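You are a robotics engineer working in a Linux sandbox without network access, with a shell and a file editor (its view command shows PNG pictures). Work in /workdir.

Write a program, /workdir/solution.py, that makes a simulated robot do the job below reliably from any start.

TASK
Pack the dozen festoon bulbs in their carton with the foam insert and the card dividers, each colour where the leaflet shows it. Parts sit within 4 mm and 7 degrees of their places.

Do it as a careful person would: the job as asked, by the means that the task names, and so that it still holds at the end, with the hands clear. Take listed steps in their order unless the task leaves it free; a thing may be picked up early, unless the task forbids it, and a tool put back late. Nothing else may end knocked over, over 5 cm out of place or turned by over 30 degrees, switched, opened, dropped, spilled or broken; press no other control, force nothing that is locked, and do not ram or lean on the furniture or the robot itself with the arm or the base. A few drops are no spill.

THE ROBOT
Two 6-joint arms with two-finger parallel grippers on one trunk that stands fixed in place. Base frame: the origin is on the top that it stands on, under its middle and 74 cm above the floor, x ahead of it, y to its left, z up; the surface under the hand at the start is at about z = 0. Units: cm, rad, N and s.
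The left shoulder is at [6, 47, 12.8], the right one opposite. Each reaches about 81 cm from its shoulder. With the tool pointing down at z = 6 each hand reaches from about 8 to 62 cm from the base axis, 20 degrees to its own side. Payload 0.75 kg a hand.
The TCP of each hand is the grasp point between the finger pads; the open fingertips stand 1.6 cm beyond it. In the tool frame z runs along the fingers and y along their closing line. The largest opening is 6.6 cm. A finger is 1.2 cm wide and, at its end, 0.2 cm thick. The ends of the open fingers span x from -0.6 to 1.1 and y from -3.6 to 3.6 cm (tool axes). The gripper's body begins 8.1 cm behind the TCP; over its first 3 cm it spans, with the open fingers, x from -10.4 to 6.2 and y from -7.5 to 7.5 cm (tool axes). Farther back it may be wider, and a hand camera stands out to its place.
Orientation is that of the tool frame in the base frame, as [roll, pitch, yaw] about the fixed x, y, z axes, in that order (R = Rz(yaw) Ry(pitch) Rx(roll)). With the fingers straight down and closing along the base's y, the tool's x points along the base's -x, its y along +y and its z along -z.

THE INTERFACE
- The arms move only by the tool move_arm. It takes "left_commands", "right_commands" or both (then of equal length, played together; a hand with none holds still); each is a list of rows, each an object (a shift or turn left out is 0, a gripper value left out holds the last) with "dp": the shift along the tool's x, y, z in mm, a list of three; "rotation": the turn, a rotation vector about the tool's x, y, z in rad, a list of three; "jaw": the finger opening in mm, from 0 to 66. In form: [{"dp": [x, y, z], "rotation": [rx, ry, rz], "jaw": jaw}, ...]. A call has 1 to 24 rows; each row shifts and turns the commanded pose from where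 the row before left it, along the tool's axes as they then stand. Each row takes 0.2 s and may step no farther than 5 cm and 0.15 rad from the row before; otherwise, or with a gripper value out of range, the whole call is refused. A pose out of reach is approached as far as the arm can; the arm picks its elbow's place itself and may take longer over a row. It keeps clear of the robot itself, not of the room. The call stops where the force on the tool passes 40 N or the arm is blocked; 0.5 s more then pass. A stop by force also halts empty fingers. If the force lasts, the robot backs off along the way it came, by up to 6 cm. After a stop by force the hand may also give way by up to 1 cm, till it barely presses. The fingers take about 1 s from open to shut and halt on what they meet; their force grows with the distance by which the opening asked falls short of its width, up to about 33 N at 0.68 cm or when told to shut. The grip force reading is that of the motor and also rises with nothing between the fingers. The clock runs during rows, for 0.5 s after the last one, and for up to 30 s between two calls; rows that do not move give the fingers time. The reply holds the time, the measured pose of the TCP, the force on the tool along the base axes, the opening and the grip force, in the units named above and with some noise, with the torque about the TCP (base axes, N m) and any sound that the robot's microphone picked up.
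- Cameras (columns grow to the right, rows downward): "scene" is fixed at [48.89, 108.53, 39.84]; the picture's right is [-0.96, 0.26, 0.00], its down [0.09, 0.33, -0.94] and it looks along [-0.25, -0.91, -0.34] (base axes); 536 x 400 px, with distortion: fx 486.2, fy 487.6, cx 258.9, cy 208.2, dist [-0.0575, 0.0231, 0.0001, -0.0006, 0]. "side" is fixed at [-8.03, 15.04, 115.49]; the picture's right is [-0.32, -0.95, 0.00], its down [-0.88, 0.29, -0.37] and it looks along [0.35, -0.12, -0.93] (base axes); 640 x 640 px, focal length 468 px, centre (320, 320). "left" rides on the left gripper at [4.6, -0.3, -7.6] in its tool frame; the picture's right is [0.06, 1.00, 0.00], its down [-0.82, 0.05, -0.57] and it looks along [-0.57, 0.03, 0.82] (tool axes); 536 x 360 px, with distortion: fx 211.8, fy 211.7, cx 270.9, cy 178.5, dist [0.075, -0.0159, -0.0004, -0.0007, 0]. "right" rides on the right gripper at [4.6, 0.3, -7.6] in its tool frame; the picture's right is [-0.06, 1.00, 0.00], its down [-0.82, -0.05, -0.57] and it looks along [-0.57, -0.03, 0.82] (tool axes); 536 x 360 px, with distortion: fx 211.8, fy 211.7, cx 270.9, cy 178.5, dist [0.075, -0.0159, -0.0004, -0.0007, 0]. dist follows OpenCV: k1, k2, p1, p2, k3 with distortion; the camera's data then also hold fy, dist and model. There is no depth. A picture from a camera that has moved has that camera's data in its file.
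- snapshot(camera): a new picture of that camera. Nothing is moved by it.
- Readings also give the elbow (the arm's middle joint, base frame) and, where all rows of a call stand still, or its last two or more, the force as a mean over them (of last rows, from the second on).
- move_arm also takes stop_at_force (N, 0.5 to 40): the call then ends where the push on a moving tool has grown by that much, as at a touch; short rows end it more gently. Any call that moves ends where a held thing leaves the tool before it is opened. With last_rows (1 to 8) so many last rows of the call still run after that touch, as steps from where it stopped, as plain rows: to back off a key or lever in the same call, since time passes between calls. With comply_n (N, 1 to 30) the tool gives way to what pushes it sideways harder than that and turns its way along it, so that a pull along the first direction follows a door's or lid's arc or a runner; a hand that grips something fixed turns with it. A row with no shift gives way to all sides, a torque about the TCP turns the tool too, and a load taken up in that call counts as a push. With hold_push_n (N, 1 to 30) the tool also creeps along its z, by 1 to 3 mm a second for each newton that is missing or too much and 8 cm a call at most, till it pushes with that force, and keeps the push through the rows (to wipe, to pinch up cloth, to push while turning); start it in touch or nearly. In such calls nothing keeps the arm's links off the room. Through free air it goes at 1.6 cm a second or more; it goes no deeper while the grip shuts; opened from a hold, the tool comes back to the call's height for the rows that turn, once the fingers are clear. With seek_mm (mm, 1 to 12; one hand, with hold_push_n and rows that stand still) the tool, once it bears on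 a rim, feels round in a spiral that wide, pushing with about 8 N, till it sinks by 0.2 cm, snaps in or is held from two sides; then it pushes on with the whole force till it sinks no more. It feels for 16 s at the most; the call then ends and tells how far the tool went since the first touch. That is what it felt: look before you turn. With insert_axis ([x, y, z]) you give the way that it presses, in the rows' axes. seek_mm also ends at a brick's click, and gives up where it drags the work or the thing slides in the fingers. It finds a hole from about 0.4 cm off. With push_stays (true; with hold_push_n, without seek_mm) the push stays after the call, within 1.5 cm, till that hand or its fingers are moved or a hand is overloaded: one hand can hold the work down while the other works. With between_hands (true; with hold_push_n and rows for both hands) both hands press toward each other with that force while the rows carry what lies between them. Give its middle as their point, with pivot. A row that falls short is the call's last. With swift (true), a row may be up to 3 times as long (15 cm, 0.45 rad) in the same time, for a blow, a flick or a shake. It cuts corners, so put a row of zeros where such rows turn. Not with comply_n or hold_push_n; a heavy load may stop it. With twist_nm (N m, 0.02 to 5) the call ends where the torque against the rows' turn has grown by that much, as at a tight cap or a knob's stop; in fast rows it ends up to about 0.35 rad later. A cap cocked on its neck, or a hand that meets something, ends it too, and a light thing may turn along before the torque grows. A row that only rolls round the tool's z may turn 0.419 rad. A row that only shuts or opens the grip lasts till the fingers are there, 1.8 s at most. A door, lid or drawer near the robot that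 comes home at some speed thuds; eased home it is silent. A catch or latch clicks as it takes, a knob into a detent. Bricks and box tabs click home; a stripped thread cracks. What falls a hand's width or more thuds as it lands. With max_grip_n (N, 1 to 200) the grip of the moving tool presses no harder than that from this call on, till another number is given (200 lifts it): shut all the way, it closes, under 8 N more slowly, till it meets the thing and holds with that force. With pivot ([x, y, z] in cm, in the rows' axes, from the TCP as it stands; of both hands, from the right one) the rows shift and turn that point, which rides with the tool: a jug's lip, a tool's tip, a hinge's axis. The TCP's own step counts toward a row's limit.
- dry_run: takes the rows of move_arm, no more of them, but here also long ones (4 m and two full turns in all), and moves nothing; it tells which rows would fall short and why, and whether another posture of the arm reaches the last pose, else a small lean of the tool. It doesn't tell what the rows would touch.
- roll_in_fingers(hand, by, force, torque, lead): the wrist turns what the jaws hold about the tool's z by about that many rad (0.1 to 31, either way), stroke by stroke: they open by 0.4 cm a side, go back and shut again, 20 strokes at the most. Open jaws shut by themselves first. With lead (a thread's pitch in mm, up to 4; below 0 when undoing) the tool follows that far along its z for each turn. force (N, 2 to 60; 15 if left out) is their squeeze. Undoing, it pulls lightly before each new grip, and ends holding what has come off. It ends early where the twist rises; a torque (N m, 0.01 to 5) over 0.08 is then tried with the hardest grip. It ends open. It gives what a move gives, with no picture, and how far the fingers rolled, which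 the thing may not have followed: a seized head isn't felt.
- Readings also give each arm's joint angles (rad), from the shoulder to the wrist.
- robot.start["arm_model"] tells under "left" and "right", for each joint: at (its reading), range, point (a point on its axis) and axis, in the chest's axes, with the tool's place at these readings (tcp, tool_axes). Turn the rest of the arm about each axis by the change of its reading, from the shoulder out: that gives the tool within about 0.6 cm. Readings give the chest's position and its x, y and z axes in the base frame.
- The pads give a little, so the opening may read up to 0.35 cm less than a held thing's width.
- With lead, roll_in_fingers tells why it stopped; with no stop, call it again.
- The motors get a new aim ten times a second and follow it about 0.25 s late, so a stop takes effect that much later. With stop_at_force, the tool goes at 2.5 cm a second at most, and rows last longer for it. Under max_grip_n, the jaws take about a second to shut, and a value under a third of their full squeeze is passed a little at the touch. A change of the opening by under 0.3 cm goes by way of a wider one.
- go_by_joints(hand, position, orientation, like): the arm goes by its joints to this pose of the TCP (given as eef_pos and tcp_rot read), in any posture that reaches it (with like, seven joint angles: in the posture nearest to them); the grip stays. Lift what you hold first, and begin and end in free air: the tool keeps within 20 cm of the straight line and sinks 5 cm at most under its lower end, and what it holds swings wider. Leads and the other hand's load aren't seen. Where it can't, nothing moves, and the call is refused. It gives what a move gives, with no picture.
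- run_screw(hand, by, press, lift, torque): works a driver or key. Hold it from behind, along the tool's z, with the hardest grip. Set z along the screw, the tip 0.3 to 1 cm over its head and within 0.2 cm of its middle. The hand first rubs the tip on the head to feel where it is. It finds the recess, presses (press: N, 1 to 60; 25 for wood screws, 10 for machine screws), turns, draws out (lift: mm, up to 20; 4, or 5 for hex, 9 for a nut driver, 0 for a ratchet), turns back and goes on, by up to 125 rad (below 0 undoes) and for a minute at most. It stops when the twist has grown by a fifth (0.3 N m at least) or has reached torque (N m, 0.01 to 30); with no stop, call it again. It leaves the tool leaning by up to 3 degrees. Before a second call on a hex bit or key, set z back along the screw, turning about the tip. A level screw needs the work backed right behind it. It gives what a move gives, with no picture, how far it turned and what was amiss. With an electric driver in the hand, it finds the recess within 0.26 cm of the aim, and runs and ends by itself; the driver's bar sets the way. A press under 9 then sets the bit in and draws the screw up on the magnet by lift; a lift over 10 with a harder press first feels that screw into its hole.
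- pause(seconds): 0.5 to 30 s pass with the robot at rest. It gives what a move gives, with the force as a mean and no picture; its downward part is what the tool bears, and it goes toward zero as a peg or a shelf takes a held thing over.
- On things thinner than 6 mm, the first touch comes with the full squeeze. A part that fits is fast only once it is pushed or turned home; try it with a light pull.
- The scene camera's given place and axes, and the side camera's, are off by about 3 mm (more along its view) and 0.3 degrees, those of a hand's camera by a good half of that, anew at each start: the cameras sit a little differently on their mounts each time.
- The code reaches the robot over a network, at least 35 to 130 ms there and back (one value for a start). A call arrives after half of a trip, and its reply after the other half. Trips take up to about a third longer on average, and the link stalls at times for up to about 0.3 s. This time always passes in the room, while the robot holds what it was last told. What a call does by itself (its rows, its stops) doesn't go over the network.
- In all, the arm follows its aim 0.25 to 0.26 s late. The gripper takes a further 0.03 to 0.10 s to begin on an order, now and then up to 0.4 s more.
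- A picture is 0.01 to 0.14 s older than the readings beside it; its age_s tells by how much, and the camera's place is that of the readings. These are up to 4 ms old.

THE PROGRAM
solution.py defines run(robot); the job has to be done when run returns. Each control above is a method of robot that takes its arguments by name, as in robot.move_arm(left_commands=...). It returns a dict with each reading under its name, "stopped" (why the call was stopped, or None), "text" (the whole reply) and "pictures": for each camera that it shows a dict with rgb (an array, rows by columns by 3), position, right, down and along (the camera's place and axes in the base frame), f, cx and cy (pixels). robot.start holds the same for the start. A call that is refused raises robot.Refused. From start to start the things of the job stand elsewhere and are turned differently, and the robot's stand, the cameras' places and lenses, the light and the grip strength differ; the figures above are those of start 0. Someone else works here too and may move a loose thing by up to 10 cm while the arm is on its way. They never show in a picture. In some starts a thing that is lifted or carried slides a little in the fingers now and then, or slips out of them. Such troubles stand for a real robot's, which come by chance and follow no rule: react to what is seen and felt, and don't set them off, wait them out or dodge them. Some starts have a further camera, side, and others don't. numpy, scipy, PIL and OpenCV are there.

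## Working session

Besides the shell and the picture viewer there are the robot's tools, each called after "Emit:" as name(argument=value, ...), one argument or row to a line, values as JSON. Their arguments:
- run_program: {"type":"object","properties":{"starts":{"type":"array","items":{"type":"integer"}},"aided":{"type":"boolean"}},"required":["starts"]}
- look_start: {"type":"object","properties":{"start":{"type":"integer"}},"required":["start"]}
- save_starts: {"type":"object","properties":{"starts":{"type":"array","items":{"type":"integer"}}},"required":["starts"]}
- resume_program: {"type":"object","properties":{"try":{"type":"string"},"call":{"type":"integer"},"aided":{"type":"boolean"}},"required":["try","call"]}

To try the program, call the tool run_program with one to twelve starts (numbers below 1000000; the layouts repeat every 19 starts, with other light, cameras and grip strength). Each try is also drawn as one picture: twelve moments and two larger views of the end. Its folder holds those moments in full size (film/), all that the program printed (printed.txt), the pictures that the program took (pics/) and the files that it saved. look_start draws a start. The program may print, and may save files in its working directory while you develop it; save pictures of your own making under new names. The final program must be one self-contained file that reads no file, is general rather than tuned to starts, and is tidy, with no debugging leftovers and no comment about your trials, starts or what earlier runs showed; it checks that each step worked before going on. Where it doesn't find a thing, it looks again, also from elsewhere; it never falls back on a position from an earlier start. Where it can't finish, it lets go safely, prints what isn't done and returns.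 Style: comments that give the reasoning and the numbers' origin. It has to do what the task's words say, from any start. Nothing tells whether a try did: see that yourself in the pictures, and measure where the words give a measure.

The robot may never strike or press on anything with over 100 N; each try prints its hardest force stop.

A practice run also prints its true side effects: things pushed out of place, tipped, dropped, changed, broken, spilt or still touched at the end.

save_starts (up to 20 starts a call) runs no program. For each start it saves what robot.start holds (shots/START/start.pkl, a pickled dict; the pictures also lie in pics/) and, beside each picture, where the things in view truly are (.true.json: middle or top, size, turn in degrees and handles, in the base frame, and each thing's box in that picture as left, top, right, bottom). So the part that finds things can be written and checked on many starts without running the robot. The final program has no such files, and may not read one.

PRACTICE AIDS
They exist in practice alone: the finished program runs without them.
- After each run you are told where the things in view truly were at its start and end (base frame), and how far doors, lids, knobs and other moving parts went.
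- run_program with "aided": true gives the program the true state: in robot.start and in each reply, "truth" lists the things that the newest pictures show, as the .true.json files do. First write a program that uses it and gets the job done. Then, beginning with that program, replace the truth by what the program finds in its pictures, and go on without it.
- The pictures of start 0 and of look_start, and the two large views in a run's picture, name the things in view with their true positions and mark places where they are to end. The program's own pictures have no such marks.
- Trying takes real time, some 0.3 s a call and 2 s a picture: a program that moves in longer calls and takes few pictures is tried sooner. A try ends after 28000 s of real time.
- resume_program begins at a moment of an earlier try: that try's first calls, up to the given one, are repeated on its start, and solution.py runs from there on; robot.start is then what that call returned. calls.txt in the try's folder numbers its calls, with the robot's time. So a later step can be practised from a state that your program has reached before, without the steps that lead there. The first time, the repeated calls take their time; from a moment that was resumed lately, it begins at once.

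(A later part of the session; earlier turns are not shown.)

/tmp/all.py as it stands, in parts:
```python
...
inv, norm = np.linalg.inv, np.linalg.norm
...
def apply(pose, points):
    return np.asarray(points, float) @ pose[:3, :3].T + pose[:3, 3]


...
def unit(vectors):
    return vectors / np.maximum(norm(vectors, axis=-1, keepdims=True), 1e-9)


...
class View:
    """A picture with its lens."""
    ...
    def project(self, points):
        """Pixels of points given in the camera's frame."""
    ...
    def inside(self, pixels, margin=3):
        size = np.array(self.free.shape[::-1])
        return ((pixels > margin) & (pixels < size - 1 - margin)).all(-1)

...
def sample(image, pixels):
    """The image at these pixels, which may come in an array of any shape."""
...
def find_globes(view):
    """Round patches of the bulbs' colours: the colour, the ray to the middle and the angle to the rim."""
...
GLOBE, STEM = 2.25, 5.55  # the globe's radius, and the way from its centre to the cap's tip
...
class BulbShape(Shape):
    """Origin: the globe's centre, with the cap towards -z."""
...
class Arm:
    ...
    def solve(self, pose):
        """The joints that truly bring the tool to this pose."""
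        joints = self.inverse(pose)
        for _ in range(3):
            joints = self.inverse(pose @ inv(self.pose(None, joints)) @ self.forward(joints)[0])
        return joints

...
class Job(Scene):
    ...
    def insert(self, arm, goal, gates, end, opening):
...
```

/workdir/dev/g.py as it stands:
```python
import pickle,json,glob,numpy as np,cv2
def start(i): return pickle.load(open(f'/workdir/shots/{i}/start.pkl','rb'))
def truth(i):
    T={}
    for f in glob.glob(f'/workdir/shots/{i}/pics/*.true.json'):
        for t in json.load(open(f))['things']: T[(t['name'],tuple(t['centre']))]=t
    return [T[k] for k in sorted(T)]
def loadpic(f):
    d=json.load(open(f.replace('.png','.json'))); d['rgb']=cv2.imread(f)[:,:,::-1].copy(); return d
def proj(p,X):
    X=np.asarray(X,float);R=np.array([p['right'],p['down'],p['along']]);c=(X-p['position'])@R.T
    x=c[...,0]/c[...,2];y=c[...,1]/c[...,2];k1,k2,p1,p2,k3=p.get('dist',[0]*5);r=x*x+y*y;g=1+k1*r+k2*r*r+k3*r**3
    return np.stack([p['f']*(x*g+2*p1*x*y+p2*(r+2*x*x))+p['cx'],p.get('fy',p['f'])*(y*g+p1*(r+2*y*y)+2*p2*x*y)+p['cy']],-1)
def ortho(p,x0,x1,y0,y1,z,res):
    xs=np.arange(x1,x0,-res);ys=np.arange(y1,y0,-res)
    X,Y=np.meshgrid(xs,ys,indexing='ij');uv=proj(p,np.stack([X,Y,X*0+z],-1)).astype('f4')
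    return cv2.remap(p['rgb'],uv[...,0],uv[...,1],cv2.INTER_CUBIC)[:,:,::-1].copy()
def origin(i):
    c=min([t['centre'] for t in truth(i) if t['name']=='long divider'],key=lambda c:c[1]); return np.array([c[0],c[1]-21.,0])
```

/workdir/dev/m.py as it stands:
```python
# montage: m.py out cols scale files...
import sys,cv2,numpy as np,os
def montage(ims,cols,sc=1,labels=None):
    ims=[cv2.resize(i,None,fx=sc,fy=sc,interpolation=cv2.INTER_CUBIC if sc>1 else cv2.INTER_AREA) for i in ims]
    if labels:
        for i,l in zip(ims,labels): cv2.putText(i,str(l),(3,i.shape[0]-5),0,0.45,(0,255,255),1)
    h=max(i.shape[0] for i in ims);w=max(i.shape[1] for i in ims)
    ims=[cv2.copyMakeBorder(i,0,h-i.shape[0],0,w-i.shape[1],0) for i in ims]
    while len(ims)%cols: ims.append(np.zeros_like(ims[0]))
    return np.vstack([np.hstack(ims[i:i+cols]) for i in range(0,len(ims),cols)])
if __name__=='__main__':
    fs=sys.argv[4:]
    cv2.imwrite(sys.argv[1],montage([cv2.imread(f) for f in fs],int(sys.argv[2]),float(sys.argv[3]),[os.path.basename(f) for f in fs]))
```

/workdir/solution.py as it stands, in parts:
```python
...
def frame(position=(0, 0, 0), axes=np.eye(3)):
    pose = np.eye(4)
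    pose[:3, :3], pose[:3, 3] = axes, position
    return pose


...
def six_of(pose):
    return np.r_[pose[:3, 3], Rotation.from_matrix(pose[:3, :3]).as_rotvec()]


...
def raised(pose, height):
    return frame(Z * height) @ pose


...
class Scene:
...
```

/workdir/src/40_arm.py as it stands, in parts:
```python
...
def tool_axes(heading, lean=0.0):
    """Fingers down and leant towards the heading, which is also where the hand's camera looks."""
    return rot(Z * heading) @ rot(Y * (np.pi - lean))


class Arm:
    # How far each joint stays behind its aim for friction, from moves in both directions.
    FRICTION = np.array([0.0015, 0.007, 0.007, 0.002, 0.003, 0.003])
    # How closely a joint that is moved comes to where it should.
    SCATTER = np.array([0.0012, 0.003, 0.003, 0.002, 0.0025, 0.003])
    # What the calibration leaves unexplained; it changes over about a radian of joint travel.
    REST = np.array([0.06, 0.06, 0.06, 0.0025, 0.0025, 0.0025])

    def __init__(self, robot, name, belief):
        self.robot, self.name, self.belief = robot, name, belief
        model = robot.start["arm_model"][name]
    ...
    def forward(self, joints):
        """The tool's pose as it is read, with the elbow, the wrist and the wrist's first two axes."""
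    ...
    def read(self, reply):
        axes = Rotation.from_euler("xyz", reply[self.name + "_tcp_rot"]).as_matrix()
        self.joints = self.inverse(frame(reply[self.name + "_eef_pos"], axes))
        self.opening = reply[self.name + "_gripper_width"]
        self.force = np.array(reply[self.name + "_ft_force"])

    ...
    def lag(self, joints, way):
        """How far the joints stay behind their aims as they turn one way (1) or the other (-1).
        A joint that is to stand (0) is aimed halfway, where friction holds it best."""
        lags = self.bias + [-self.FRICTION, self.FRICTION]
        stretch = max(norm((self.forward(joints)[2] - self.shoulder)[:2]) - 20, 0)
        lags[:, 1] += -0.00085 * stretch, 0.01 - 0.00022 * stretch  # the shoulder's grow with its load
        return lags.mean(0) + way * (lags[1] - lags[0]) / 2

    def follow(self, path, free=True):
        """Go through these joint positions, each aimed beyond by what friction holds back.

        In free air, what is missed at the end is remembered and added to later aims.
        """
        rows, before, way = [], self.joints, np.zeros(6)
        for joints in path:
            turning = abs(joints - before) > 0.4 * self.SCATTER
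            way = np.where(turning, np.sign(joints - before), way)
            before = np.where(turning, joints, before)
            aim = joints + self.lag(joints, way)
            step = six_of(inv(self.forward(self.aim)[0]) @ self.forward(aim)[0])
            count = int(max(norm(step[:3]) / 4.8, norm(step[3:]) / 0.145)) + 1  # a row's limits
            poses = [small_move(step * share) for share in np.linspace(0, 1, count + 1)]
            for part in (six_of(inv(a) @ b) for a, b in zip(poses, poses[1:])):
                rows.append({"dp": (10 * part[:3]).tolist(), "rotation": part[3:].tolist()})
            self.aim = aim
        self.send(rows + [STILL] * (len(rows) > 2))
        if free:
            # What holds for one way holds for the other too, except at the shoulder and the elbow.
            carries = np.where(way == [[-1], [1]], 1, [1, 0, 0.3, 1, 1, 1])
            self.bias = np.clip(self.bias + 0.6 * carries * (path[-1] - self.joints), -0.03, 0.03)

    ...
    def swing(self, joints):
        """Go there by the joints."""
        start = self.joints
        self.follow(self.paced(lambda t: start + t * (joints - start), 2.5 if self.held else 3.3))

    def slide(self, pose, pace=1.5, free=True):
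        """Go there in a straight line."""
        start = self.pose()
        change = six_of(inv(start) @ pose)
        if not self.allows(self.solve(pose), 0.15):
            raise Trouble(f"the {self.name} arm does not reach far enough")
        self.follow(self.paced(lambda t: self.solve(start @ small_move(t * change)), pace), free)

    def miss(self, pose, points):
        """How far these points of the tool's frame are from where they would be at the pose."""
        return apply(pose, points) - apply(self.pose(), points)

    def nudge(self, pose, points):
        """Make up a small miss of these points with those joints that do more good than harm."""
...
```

```bash
cd /workdir
awk '/> take right .* bulb/{n++} n==2' runs/011_start0/log.txt | cut -c1-150 | grep -v " mv \|^[0-9]* > t[r]"; grep -A4 "lower right 2.4" runs/011_start0/log.txt | grep "steer 1" | cut -c1-80 | head -30
```

```text
374 > take right yellow bulb 6.6 10 3 t=523
377 FIT ri ye87 | right -20.56 -20.06 15.75 / -179.5 19.9 -30.0 d[0. -0. 0.02] 0.0 | yello -23.83 -18.30 5.34 / 0.0 0.0 149.8 d[-0.18 0.09 -0.31] 0.0
379 steer 2 miss [-0.07 -0.02 0.02] max 0.08 F [0.2 4.2 0.4]
380 FIT ri ye88 | right -22.33 -19.12 10.68 / -179.7 19.7 -30.2 d[-0. 0. -0.] 0.0 | yello -23.77 -18.34 5.44 / 0.0 0.0 149.8 d[0.06 -0.04 0.1 ] 0.0
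381 steer 1 miss [-0.08 0.02 -0.16] max 0.20 F [0.6 1.1 2.5]
382 jaw [(6.59, 0.2)]
387 steer 5 miss [0.01 0.03 0.05] max 0.06 F [-0.3 -0.3 -0.9]
388 FIT ri ye68 | right -23.85 -18.34 6.03 / 180.0 19.5 -30.1 d[-0.02 -0.01 -0.02] 0.0 | yello -23.70 -18.36 5.52 / 0.0 0.0 149.8 d[0.07 -0.03 0.08] 0
389 steer 1 miss [0.03 0.02 0.08] max 0.09 F [1.4 3.7 -2.4]
390 jaw [(4.34, 8.8)]
391 FIT ri ye51 | yello -23.66 -18.37 5.55 / 0.0 0.0 149.8 d[0.04 -0. 0.03] 0.0
393 > insert right 1.9 4.9 t=548
397 FIT ri+le ca76 tr67 lo82 lo65 sh70 sh84 sh86 fo74 ye79 | yello 6.18 2.77 16.05 / 0.3 0.6 45.1 d[0.05 -0.23 0.02] 0.5
397 FIT ri+le ca76 tr67 lo82 lo65 sh70 sh84 sh86 fo74 ye68 | yello 6.18 2.77 16.04 / 0.2 1.4 45.1 d[0.05 -0.24 0.01] 0.9
397 > lower right 3.5 t=559
398 steer 1 miss [-0.04 0.05 -0.12] max 0.13 F [0. -1.6 1.8]
398 steer 0 miss [-0.04 0.05 -0.12] max 0.13 F [0. -1.6 1.8]
398 steer 0 miss [-0.04 0.05 -0.12] max 0.13 F [0. -1.6 1.8]
400 FIT ri+le ca72 tr71 lo85 lo52 sh69 sh85 sh87 fo68 ye87 | yello 6.26 3.16 9.10 / 0.6 0.3 45.4 d[0.07 0.04 -0.06] 0.4
400 FIT ri+le ca72 tr71 lo85 lo50 sh69 sh85 sh87 fo67 ye85 | yello 6.26 3.16 9.10 / 0.5 1.0 45.3 d[0.07 0.05 -0.06] 0.9
401 steer 1 miss [-0.04 0.01 -0. ] max 0.04 F [0.3 2.6 2.7]
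401 > lower right 2.4 t=572
402 steer 1 miss [0.05 0.11 0.17] max 0.21 F [3.5 7.7 1. ]
403 steer 1 miss [0. -0.03 0.16] max 0.17 F [2.6 5.1 0.2]
403 steer 0 miss [0. -0.03 0.16] max 0.17 F [2.6 5.1 0.2]
403 > lower right 1.9 t=574
404 steer 1 miss [0.01 0. -0.07] max 0.07 F [0.1 0.5 2.1]
404 steer 0 miss [0.01 0. -0.07] max 0.07 F [0.1 0.5 2.1]
404 steer 0 miss [0.01 0. -0.07] max 0.07 F [0.1 0.5 2.1]
406 FIT ri+le ca71 tr63 lo88 lo57 sh72 sh79 sh90 fo64 ye72 | yello 6.18 3.16 7.55 / 0.7 0.6 45.3 d[-0.02 0.01 0.03] 0.2
406 FIT ri+le ca71 tr63 lo88 lo57 sh72 sh79 sh90 fo64 ye76 | yello 6.17 3.15 7.58 / 0.6 0.7 45.2 d[-0.03 -0.01 0.06] 0.2
407 jaw [(4.94, 0.1)]
409 jaw [(6.59, 0.0)]
411 FIT ri+le ca80 tr68 lo83 lo68 sh76 sh87 sh89 fo67 ye98 | right 6.24 3.10 15.51 / 179.8 18.5 -134.8 d[0.06 -0.09 -0.03] 0.2 | yello 6.20 2.96 5.97 
411 yellow bulb [-0.1 -0.2 0.02 -0. 0. -0. ]
411 > plan_bulb right green bulb t=587
366 steer 1 miss [0.02 0.06 0.15] max 0.16 F [3.3 8.5 1. ]
402 steer 1 miss [0.05 0.11 0.17] max 0.21 F [3.5 7.7 1. ]
403 steer 1 miss [0. -0.03 0.16] max 0.17 F [2.6 5.1 0.2]
437 steer 1 miss [-0.03 -0.07 -0.19] max 0.21 F [4.1 5.2 0.7]
438 steer 1 miss [0. -0.03 0.1 ] max 0.10 F [-4. -5.6 -0.3]
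472 steer 1 miss [0.02 0.05 0.03] max 0.06 F [-2.1 -2.5 1.1]
518 steer 1 miss [0.04 0.07 0.28] max 0.29 F [-2.4 -7.7 -0.5]
519 steer 1 miss [0.04 0.11 0.31] max 0.33 F [1.2 2.5 -2.3]
561 steer 1 miss [-0.06 -0.09 -0.12] max 0.16 F [2.2 6.8 0.8]
562 steer 1 miss [0.03 0.23 0.17] max 0.28 F [-0.2 -1.3 -0.9]
603 steer 1 miss [-0. -0.08 -0.1 ] max 0.13 F [4.7 9.8 -0.6]
640 steer 1 miss [0.05 -0.02 -0.04] max 0.07 F [1.1 6.2 0.7]
685 steer 1 miss [-0.12 -0.07 -0.27] max 0.30 F [-0.1 -1.1 1.5]
686 steer 1 miss [-0.06 -0.07 -0.14] max 0.17 F [-0.8 1.2 3. ]
729 steer 1 miss [0.01 0.05 -0.13] max 0.14 F [0.7 1. 2.6]
767 steer 1 miss [-0.13 -0.18 -0.22] max 0.31 F [4.7 8.6 -0.6]
768 steer 1 miss [-0.02 -0.03 -0.13] max 0.13 F [-1.5 -1.9 0.9]
```

```bash
cd /workdir; python3 dev/m.py /tmp/m.png 3 0.6 runs/011_start0/o0380_right.jpg runs/011_start0/o0397_{right,left}.jpg runs/011_start0/o0391_right.jpg runs/011_start0/o0400_{right,left}.jpg; grep -E "bulb \[" runs/011_start0/log.txt | cut -c1-80 | head -11
python3 - <<'EOF'
import cv2,glob,json,sys
sys.path.insert(0,'dev')
from m import montage
ims=[]
for f in glob.glob('shots/*/pics/*.true.json'):
    for t in json.load(open(f))['things']:
        if 'bulb' in t['name'] and t.get('tilt',0)>20 and 'box' in t:
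            l,tp,r,b=t['box'];im=cv2.imread(f.replace('.true.json','.png'));c=im[max(tp-6,0):b+6,max(l-6,0):r+6]
            if r-l>40: ims.append(cv2.resize(c,None,fx=5,fy=5,interpolation=cv2.INTER_CUBIC))
print(len(ims))
EOF
ls runs/011_start0/pics | sed -n '300,306p'; ls runs/008_start13/pics | head
```

```text
374 red bulb [0. 0.04 0.08 -0. -0. -0. ]
411 yellow bulb [-0.1 -0.2 0.02 -0. 0. -0. ]
446 green bulb [0.09 0.02 -0.07 0. 0. -0. ]
480 blue bulb [0.15 -0.15 -0.09 0. 0. 0. ]
530 green bulb [-0.05 -0.05 0.03 0. 0. 0. ]
572 blue bulb [0.12 -0.08 -0.02 0. 0. 0. ]
612 red bulb [-0.1 -0.1 0.12 -0. 0. -0. ]
649 yellow bulb [0.12 -0.19 0.11 -0. -0. 0. ]
695 red bulb [-0.08 -0.01 0.06 0. -0. 0. ]
739 blue bulb [-0.12 0.15 0.04 0. -0. 0. ]
776 green bulb [0.16 -0.03 -0.08 0. 0. 0. ]
2
577_left.png
581_right.json
581_right.png
582_left.json
582_left.png
584_right.json
584_right.png
000_left.json
000_left.png
000_right.json
000_right.png
000_scene.json
000_scene.png
000_side.json
000_side.png
004_scene.json
004_scene.png
```

View /tmp/m.png

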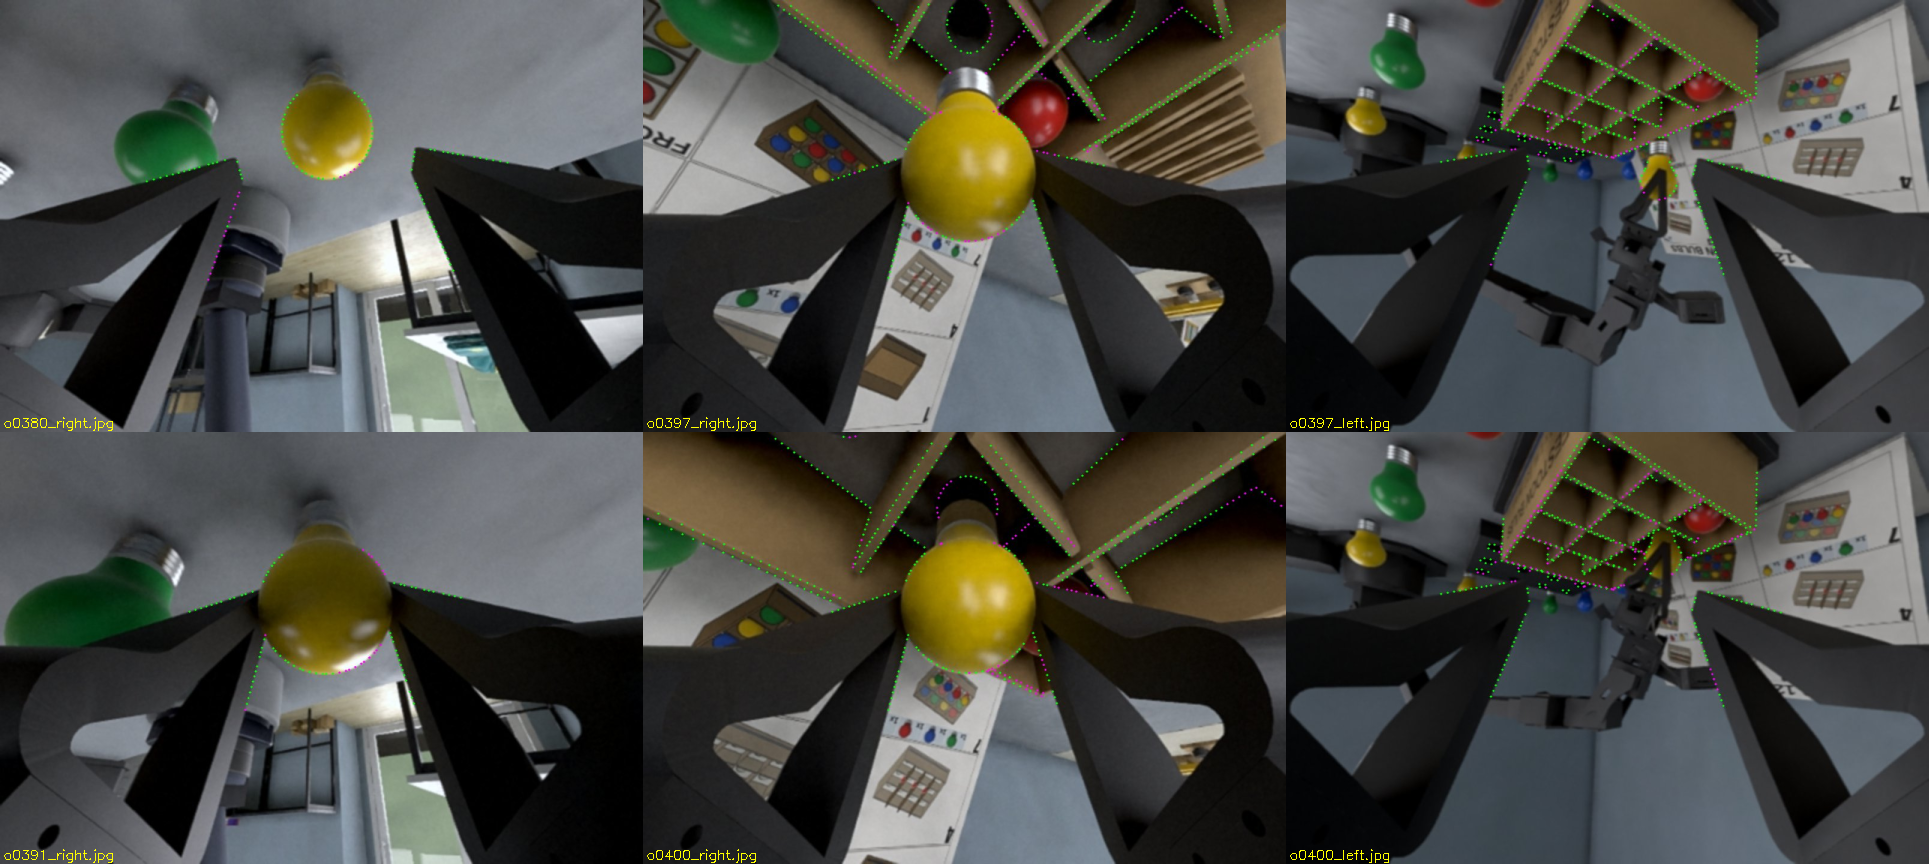

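```bash
cd /workdir/dev; df -h /workdir | tail -1; cat > t11.py <<'EOF'
# rectify standing bulbs seen from the side: unwarp onto the plane through the axis facing the camera
from lib1 import *
ims=[]
for f in sorted(glob.glob('../runs/011_start0/pics/*_right.png'))[60::2]:
    p=loadpic(f);v=View(p);cam=v.told
    for c,ray,ang in find_globes(v):
        d=GLOBE/np.sin(ang);ctr=apply(cam,ray*d);r=cam[:3,:3]@ray
        if d<19 and -.62<r[2] and len(ims)<12 and ctr[2]<7.5:
            side=unit(np.cross(r,Z));up=np.cross(side,r);g=np.mgrid[3:-7:-.025,-3:3:.025]
            P=ctr+g[0][...,None]*up+g[1][...,None]*side;px=v.project(apply(inv(cam),P))
            if not v.inside(px[330,120]): continue
            im=sample(p['rgb'],px)[:,:,::-1].copy()
            for way,rad,col in[(w,a,(255,255,0)) for w,a in BulbShape.NECK.T[2:]]+[(5.55,1.3,(0,0,255))]:
                t=np.arange(36)*np.pi/18;Q=ctr+np.c_[rad*np.cos(t),rad*np.sin(t),0*t-way]-cam[:3,3];Q=Q*(d/(Q@r))[:,None]+cam[:3,3]-ctr
                for q in Q: cv2.circle(im,(int((q@side+3)/.025),int((3-q@up)/.025)),1,col,-1)
            ims.append(im)
cv2.imwrite('/tmp/m.png',montage(ims,6))
EOF
python3 t11.py
```

```text
/dev/vda        252G  2.0G   80G   3% /
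```

View /tmp/m.png

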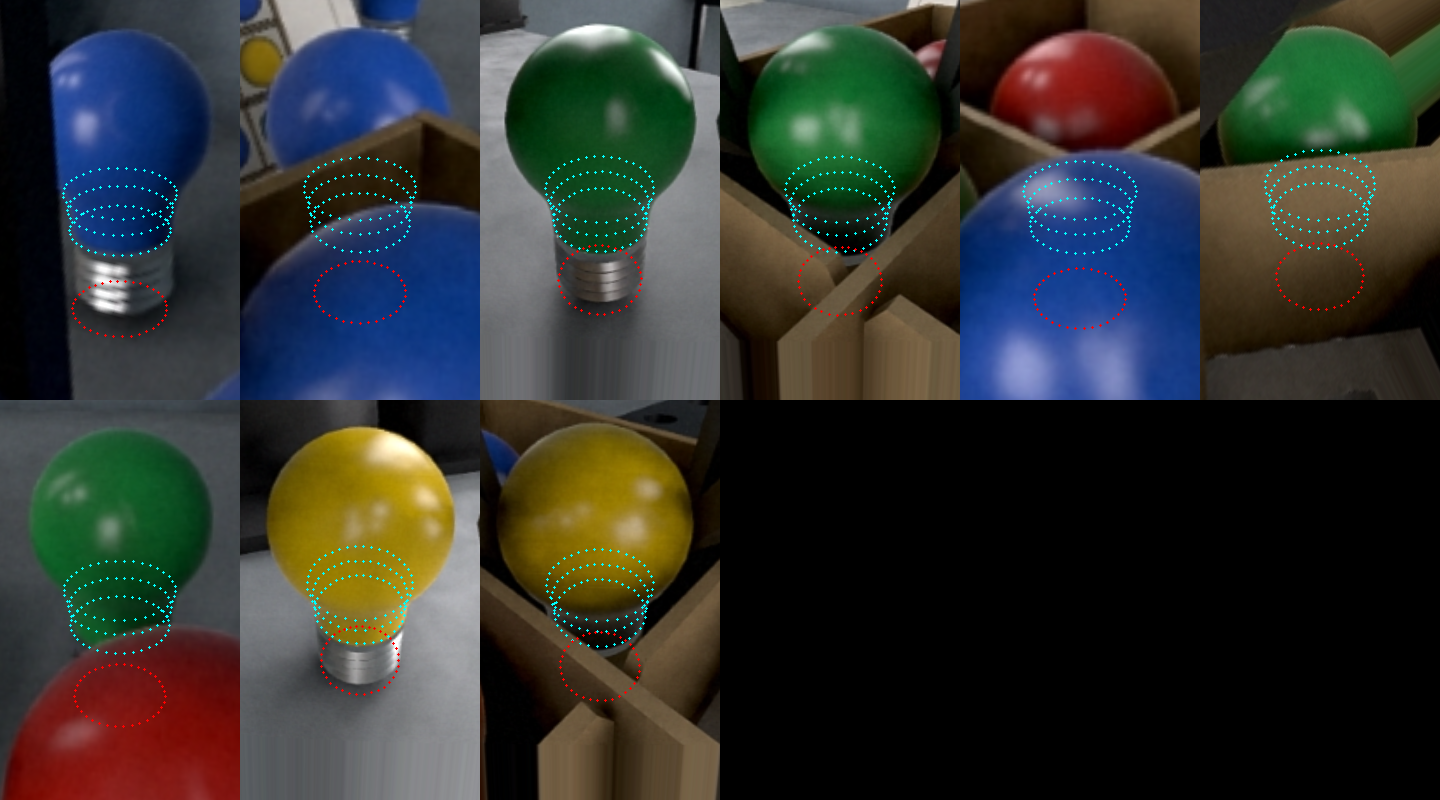

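```bash
cd /workdir; python3 - <<'EOF'
s=open('src/40_arm.py').read()
old=s[s.index("        rows, before, way = [], self.joints, np.zeros(6)"):s.index("            step = six_of(inv(self.forward(self.aim)[0])")]
new='''        aims, rows, before, way = [], [], self.joints, np.zeros(6)
        for joints in path:
            turning = abs(joints - before) > 0.4 * self.SCATTER
            way = np.where(turning, np.sign(joints - before), way)
            before = np.where(turning, joints, before)
            aims.append(joints + self.lag(joints, way))
        # The controller ignores very small steps. Easing the shoulder's aim and restoring it makes
        # it solve afresh, while friction keeps the shoulder where it is.
        eased = aims[-1] - [0, 0.008 * (way[1] or 0.7), 0, 0, 0, 0]
        for aim in aims[:-1] + ([eased, aims[-1]] * self.DITHER or aims[-1:]):
'''
s=s.replace(old,new).replace("class Arm:\n","class Arm:\n    DITHER, GAIN = 1, 0.6\n").replace("self.bias + 0.6 *","self.bias + self.GAIN *")
open('src/40_arm.py','w').write(s)
EOF
cat src/*.py > solution.py; cat >> solution.py <<'EOF'

import pickle
def run(robot):
    job = Scene(robot); out = []; rng = np.random.default_rng(1)
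    for arm, h, feet in ((job.left, -1.57, np.array([[12, 0, 4.5], [-12, 0, 4.5]])), (job.right, 0.78, np.array([[2, 0, 5.8]]))):
        for trial in range(8):
            for v in ((0, .6), (1, .6), (3, .6), (3, .3)):
                Arm.DITHER, Arm.GAIN = v
                P = frame(np.array([33, 0, 18]) + rng.uniform(-3, 3, 3) * [1, 1, .2], tool_axes(h, 0.3))
                arm.swing(arm.solve(raised(P, 3))); arm.slide(P); ms = [arm.miss(P, feet)]
                for k in range(3):
                    arm.nudge(P, feet); ms.append(arm.miss(P, feet))
                for k in range(2):
                    P = raised(P, -.5); arm.slide(P, 1.5, False); ms.append(arm.miss(P, feet))
                out.append((arm.name, v, np.array(ms)))
        arm.swing(arm.home)
    pickle.dump(out, open('out.pkl', 'wb'))
EOF
```

```text
(no output)
```

Emit:
run_program(
  starts=[3,4],
  aided=true,
)

```text
start 3: the program ran to its end; ended at 714 s after 453 calls; force stops 0; side effects: none; picture: runs/013_start3/film.png
truly, at the start (base frame, cm): foam insert middle [37.1, 46.6, 1.3], turned -174.0 degrees; long divider middle [36.0, 19.6, 3.5], turned 0.0 degrees; long divider middle [36.0, 16.0, 3.5], turned 0.0 degrees; short divider middle [36.0, 30.4, 3.0], turned 0.0 degrees; short divider middle [36.0, 26.8, 3.0], turned 0.0 degrees; short divider middle [36.0, 23.2, 3.0], turned 0.0 degrees; red festoon bulb middle [29.0, -45.9, 3.9], turned -60.0 degrees; yellow festoon bulb middle [58.9, -34.7, 3.9], turned -159.0 degrees; green festoon bulb middle [18.6, -39.0, 3.9], turned -175.0 degrees; blue festoon bulb middle [61.0, -46.7, 3.9], turned 162.0 degrees; green festoon bulb middle [18.3, 2.3, 3.9], turned 58.0 degrees; blue festoon bulb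 middle [47.7, -32.0, 4.3], turned -35.0 degrees; red festoon bulb middle [44.2, -50.7, 3.9], turned 73.0 degrees; yellow festoon bulb middle [10.6, -21.4, 3.9], turned -110.0 degrees; yellow festoon bulb middle [34.1, -24.8, 4.3], turned 106.0 degrees; red festoon bulb middle [27.3, -24.8, 4.3], turned 153.0 degrees
truly, at the end (base frame, cm): foam insert middle [37.1, 46.6, 1.3], turned -174.0 degrees; long divider middle [36.0, 19.6, 3.5], turned 0.0 degrees; long divider middle [36.0, 16.0, 3.5], turned 0.0 degrees; short divider middle [36.0, 30.4, 3.0], turned 0.0 degrees; short divider middle [36.0, 26.8, 3.0], turned 0.0 degrees; short divider middle [36.0, 23.2, 3.0], turned 0.0 degrees; red festoon bulb middle [29.0, -45.9, 3.9], turned -60.0 degrees; yellow festoon bulb middle [58.9, -34.7, 3.9], turned -159.0 degrees; green festoon bulb middle [18.6, -39.0, 3.9], turned -175.0 degrees; blue festoon bulb middle [61.0, -46.7, 3.9], turned 162.0 degrees; green festoon bulb middle [18.3, 2.3, 3.9], turned 58.0 degrees; blue festoon bulb middle [47.7, -32.0, 4.3], turned -35.0 degrees; red festoon bulb middle [44.2, -50.7, 3.9], turned 73.0 degrees; yellow festoon bulb middle [10.6, -21.4, 3.9], turned -110.0 degrees; yellow festoon bulb middle [34.1, -24.8, 4.3], turned 106.0 degrees; red festoon bulb middle [27.3, -24.8, 4.3], turned 153.0 degrees

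start 4: the program ran to its end; ended at 715 s after 453 calls; force stops 0; side effects: none; picture: runs/013_start4/film.png
truly, at the start (base frame, cm): foam insert middle [36.0, 47.7, 1.3], turned -146.0 degrees; long divider middle [36.0, 19.6, 3.5], turned 0.0 degrees; long divider middle [36.0, 16.0, 3.5], turned 0.0 degrees; short divider middle [36.0, 30.4, 3.0], turned 0.0 degrees; short divider middle [36.0, 26.8, 3.0], turned 0.0 degrees; short divider middle [36.0, 23.2, 3.0], turned 0.0 degrees; red festoon bulb middle [45.1, -48.2, 3.9], turned -105.0 degrees; yellow festoon bulb middle [26.8, -47.3, 3.9], turned -96.0 degrees; green festoon bulb middle [40.9, -39.2, 4.3], turned -176.0 degrees; blue festoon bulb middle [57.4, -30.4, 3.9], turned 26.0 degrees; green festoon bulb middle [40.9, -32.0, 4.3], turned -82.0 degrees; blue festoon bulb middle [12.4, -29.0, 3.9], turned 180.0 degrees; red festoon bulb middle [27.3, -32.0, 4.3], turned 12.0 degrees; yellow festoon bulb middle [66.6, -42.0, 3.9], turned -36.0 degrees; yellow festoon bulb middle [19.1, -15.0, 3.9], turned -96.0 degrees; red festoon bulb middle [19.3, -28.4, 3.9], turned -166.0 degrees
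truly, at the end (base frame, cm): foam insert middle [36.0, 47.7, 1.3], turned -146.0 degrees; long divider middle [36.0, 19.6, 3.5], turned 0.0 degrees; long divider middle [36.0, 16.0, 3.5], turned 0.0 degrees; short divider middle [36.0, 30.4, 3.0], turned 0.0 degrees; short divider middle [36.0, 26.8, 3.0], turned 0.0 degrees; short divider middle [36.0, 23.2, 3.0], turned 0.0 degrees; red festoon bulb middle [45.1, -48.2, 3.9], turned -105.0 degrees; yellow festoon bulb middle [26.8, -47.3, 3.9], turned -96.0 degrees; green festoon bulb middle [40.9, -39.2, 4.3], turned -176.0 degrees; blue festoon bulb middle [57.4, -30.4, 3.9], turned 26.0 degrees; green festoon bulb middle [40.9, -32.0, 4.3], turned -82.0 degrees; blue festoon bulb middle [12.4, -29.0, 3.9], turned 180.0 degrees; red festoon bulb middle [27.3, -32.0, 4.3], turned 12.0 degrees; yellow festoon bulb middle [66.6, -42.0, 3.9], turned -36.0 degrees; yellow festoon bulb middle [19.1, -15.0, 3.9], turned -96.0 degrees; red festoon bulb middle [19.3, -28.4, 3.9], turned -166.0 degrees
```

```bash
cd /workdir; python3 - <<'EOF'
import pickle,numpy as np,glob
np.set_printoptions(precision=2,suppress=True)
o=sum([pickle.load(open(f,'rb')) for f in glob.glob('runs/013*/out.pkl')],[])
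for k in dict.fromkeys(x[:2] for x in o):
    m=np.array([x[2] for x in o if x[:2]==k])*10
    print(k,'xy',np.sqrt((m[...,:2]**2).sum(3).max(2).mean(0)),'z',np.sqrt((m[...,2]**2).max(2).mean(0)))
EOF
```

```text
('left', (0, 0.6)) xy [3.52 2.99 2.74 2.39 2.42 2.3 ] z [5.43 4.52 3.74 2.73 3.21 2.39]
('left', (1, 0.6)) xy [2.51 1.5  1.21 1.1  1.56 1.86] z [4.43 2.68 2.32 1.69 5.17 4.22]
('left', (3, 0.6)) xy [5.17 4.63 4.45 4.61 4.31 4.36] z [5.08 3.39 2.3  2.67 5.69 2.21]
('left', (3, 0.3)) xy [4.46 3.22 2.1  1.95 1.41 1.26] z [3.57 1.58 1.89 1.54 3.84 2.37]
('right', (0, 0.6)) xy [1.19 0.68 0.69 0.91 1.02 1.27] z [1.96 1.62 1.16 1.02 1.73 1.09]
('right', (1, 0.6)) xy [1.32 1.11 1.11 1.05 1.4  1.12] z [1.99 1.47 1.46 1.21 1.77 1.94]
('right', (3, 0.6)) xy [1.4  1.22 1.66 1.18 1.37 1.  ] z [1.28 1.69 0.94 1.19 1.94 1.23]
('right', (3, 0.3)) xy [0.98 1.07 1.01 0.81 1.27 0.97] z [1.82 0.82 1.22 1.25 1.33 1.13]
```

```bash
cd /workdir; python3 - <<'EOF'
import pickle,numpy as np,glob
np.set_printoptions(precision=2,suppress=True)
for f in glob.glob('runs/013*/out.pkl'):
  o=pickle.load(open(f,'rb'));print(f)
  for k in dict.fromkeys(x[:2] for x in o):
    m=np.array([x[2] for x in o if x[:2]==k])*10
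    if k[0]=='left':print(k,'xy',np.sqrt(np.median((m[...,:2]**2).sum(3).max(2),0)),'z',np.sqrt(np.median((m[...,2]**2).max(2),0)))
EOF
```

```text
runs/013_start4/out.pkl
('left', (0, 0.6)) xy [1.28 1.17 1.26 0.94 1.26 1.58] z [1.91 1.38 1.15 1.26 2.57 1.2 ]
('left', (1, 0.6)) xy [1.98 1.3  0.94 0.91 1.64 1.47] z [2.08 1.52 1.61 1.08 1.73 2.7 ]
('left', (3, 0.6)) xy [1.7  1.2  1.16 1.32 1.99 2.16] z [3.63 2.01 2.42 3.04 2.6  1.25]
('left', (3, 0.3)) xy [1.5  0.75 1.05 1.17 1.07 0.91] z [3.08 1.51 1.59 1.03 2.17 1.91]
runs/013_start3/out.pkl
('left', (0, 0.6)) xy [1.25 0.93 0.76 0.93 1.12 1.39] z [1.14 0.92 0.87 1.13 2.14 1.64]
('left', (1, 0.6)) xy [1.09 0.8  0.92 0.53 0.88 0.64] z [1.8  1.12 0.88 1.06 1.25 2.27]
('left', (3, 0.6)) xy [1.54 1.2  1.06 1.1  1.13 0.87] z [1.45 1.82 0.94 1.48 1.96 0.73]
('left', (3, 0.3)) xy [1.17 0.8  0.97 0.88 0.98 0.76] z [1.31 1.22 1.32 1.39 3.28 1.74]
```

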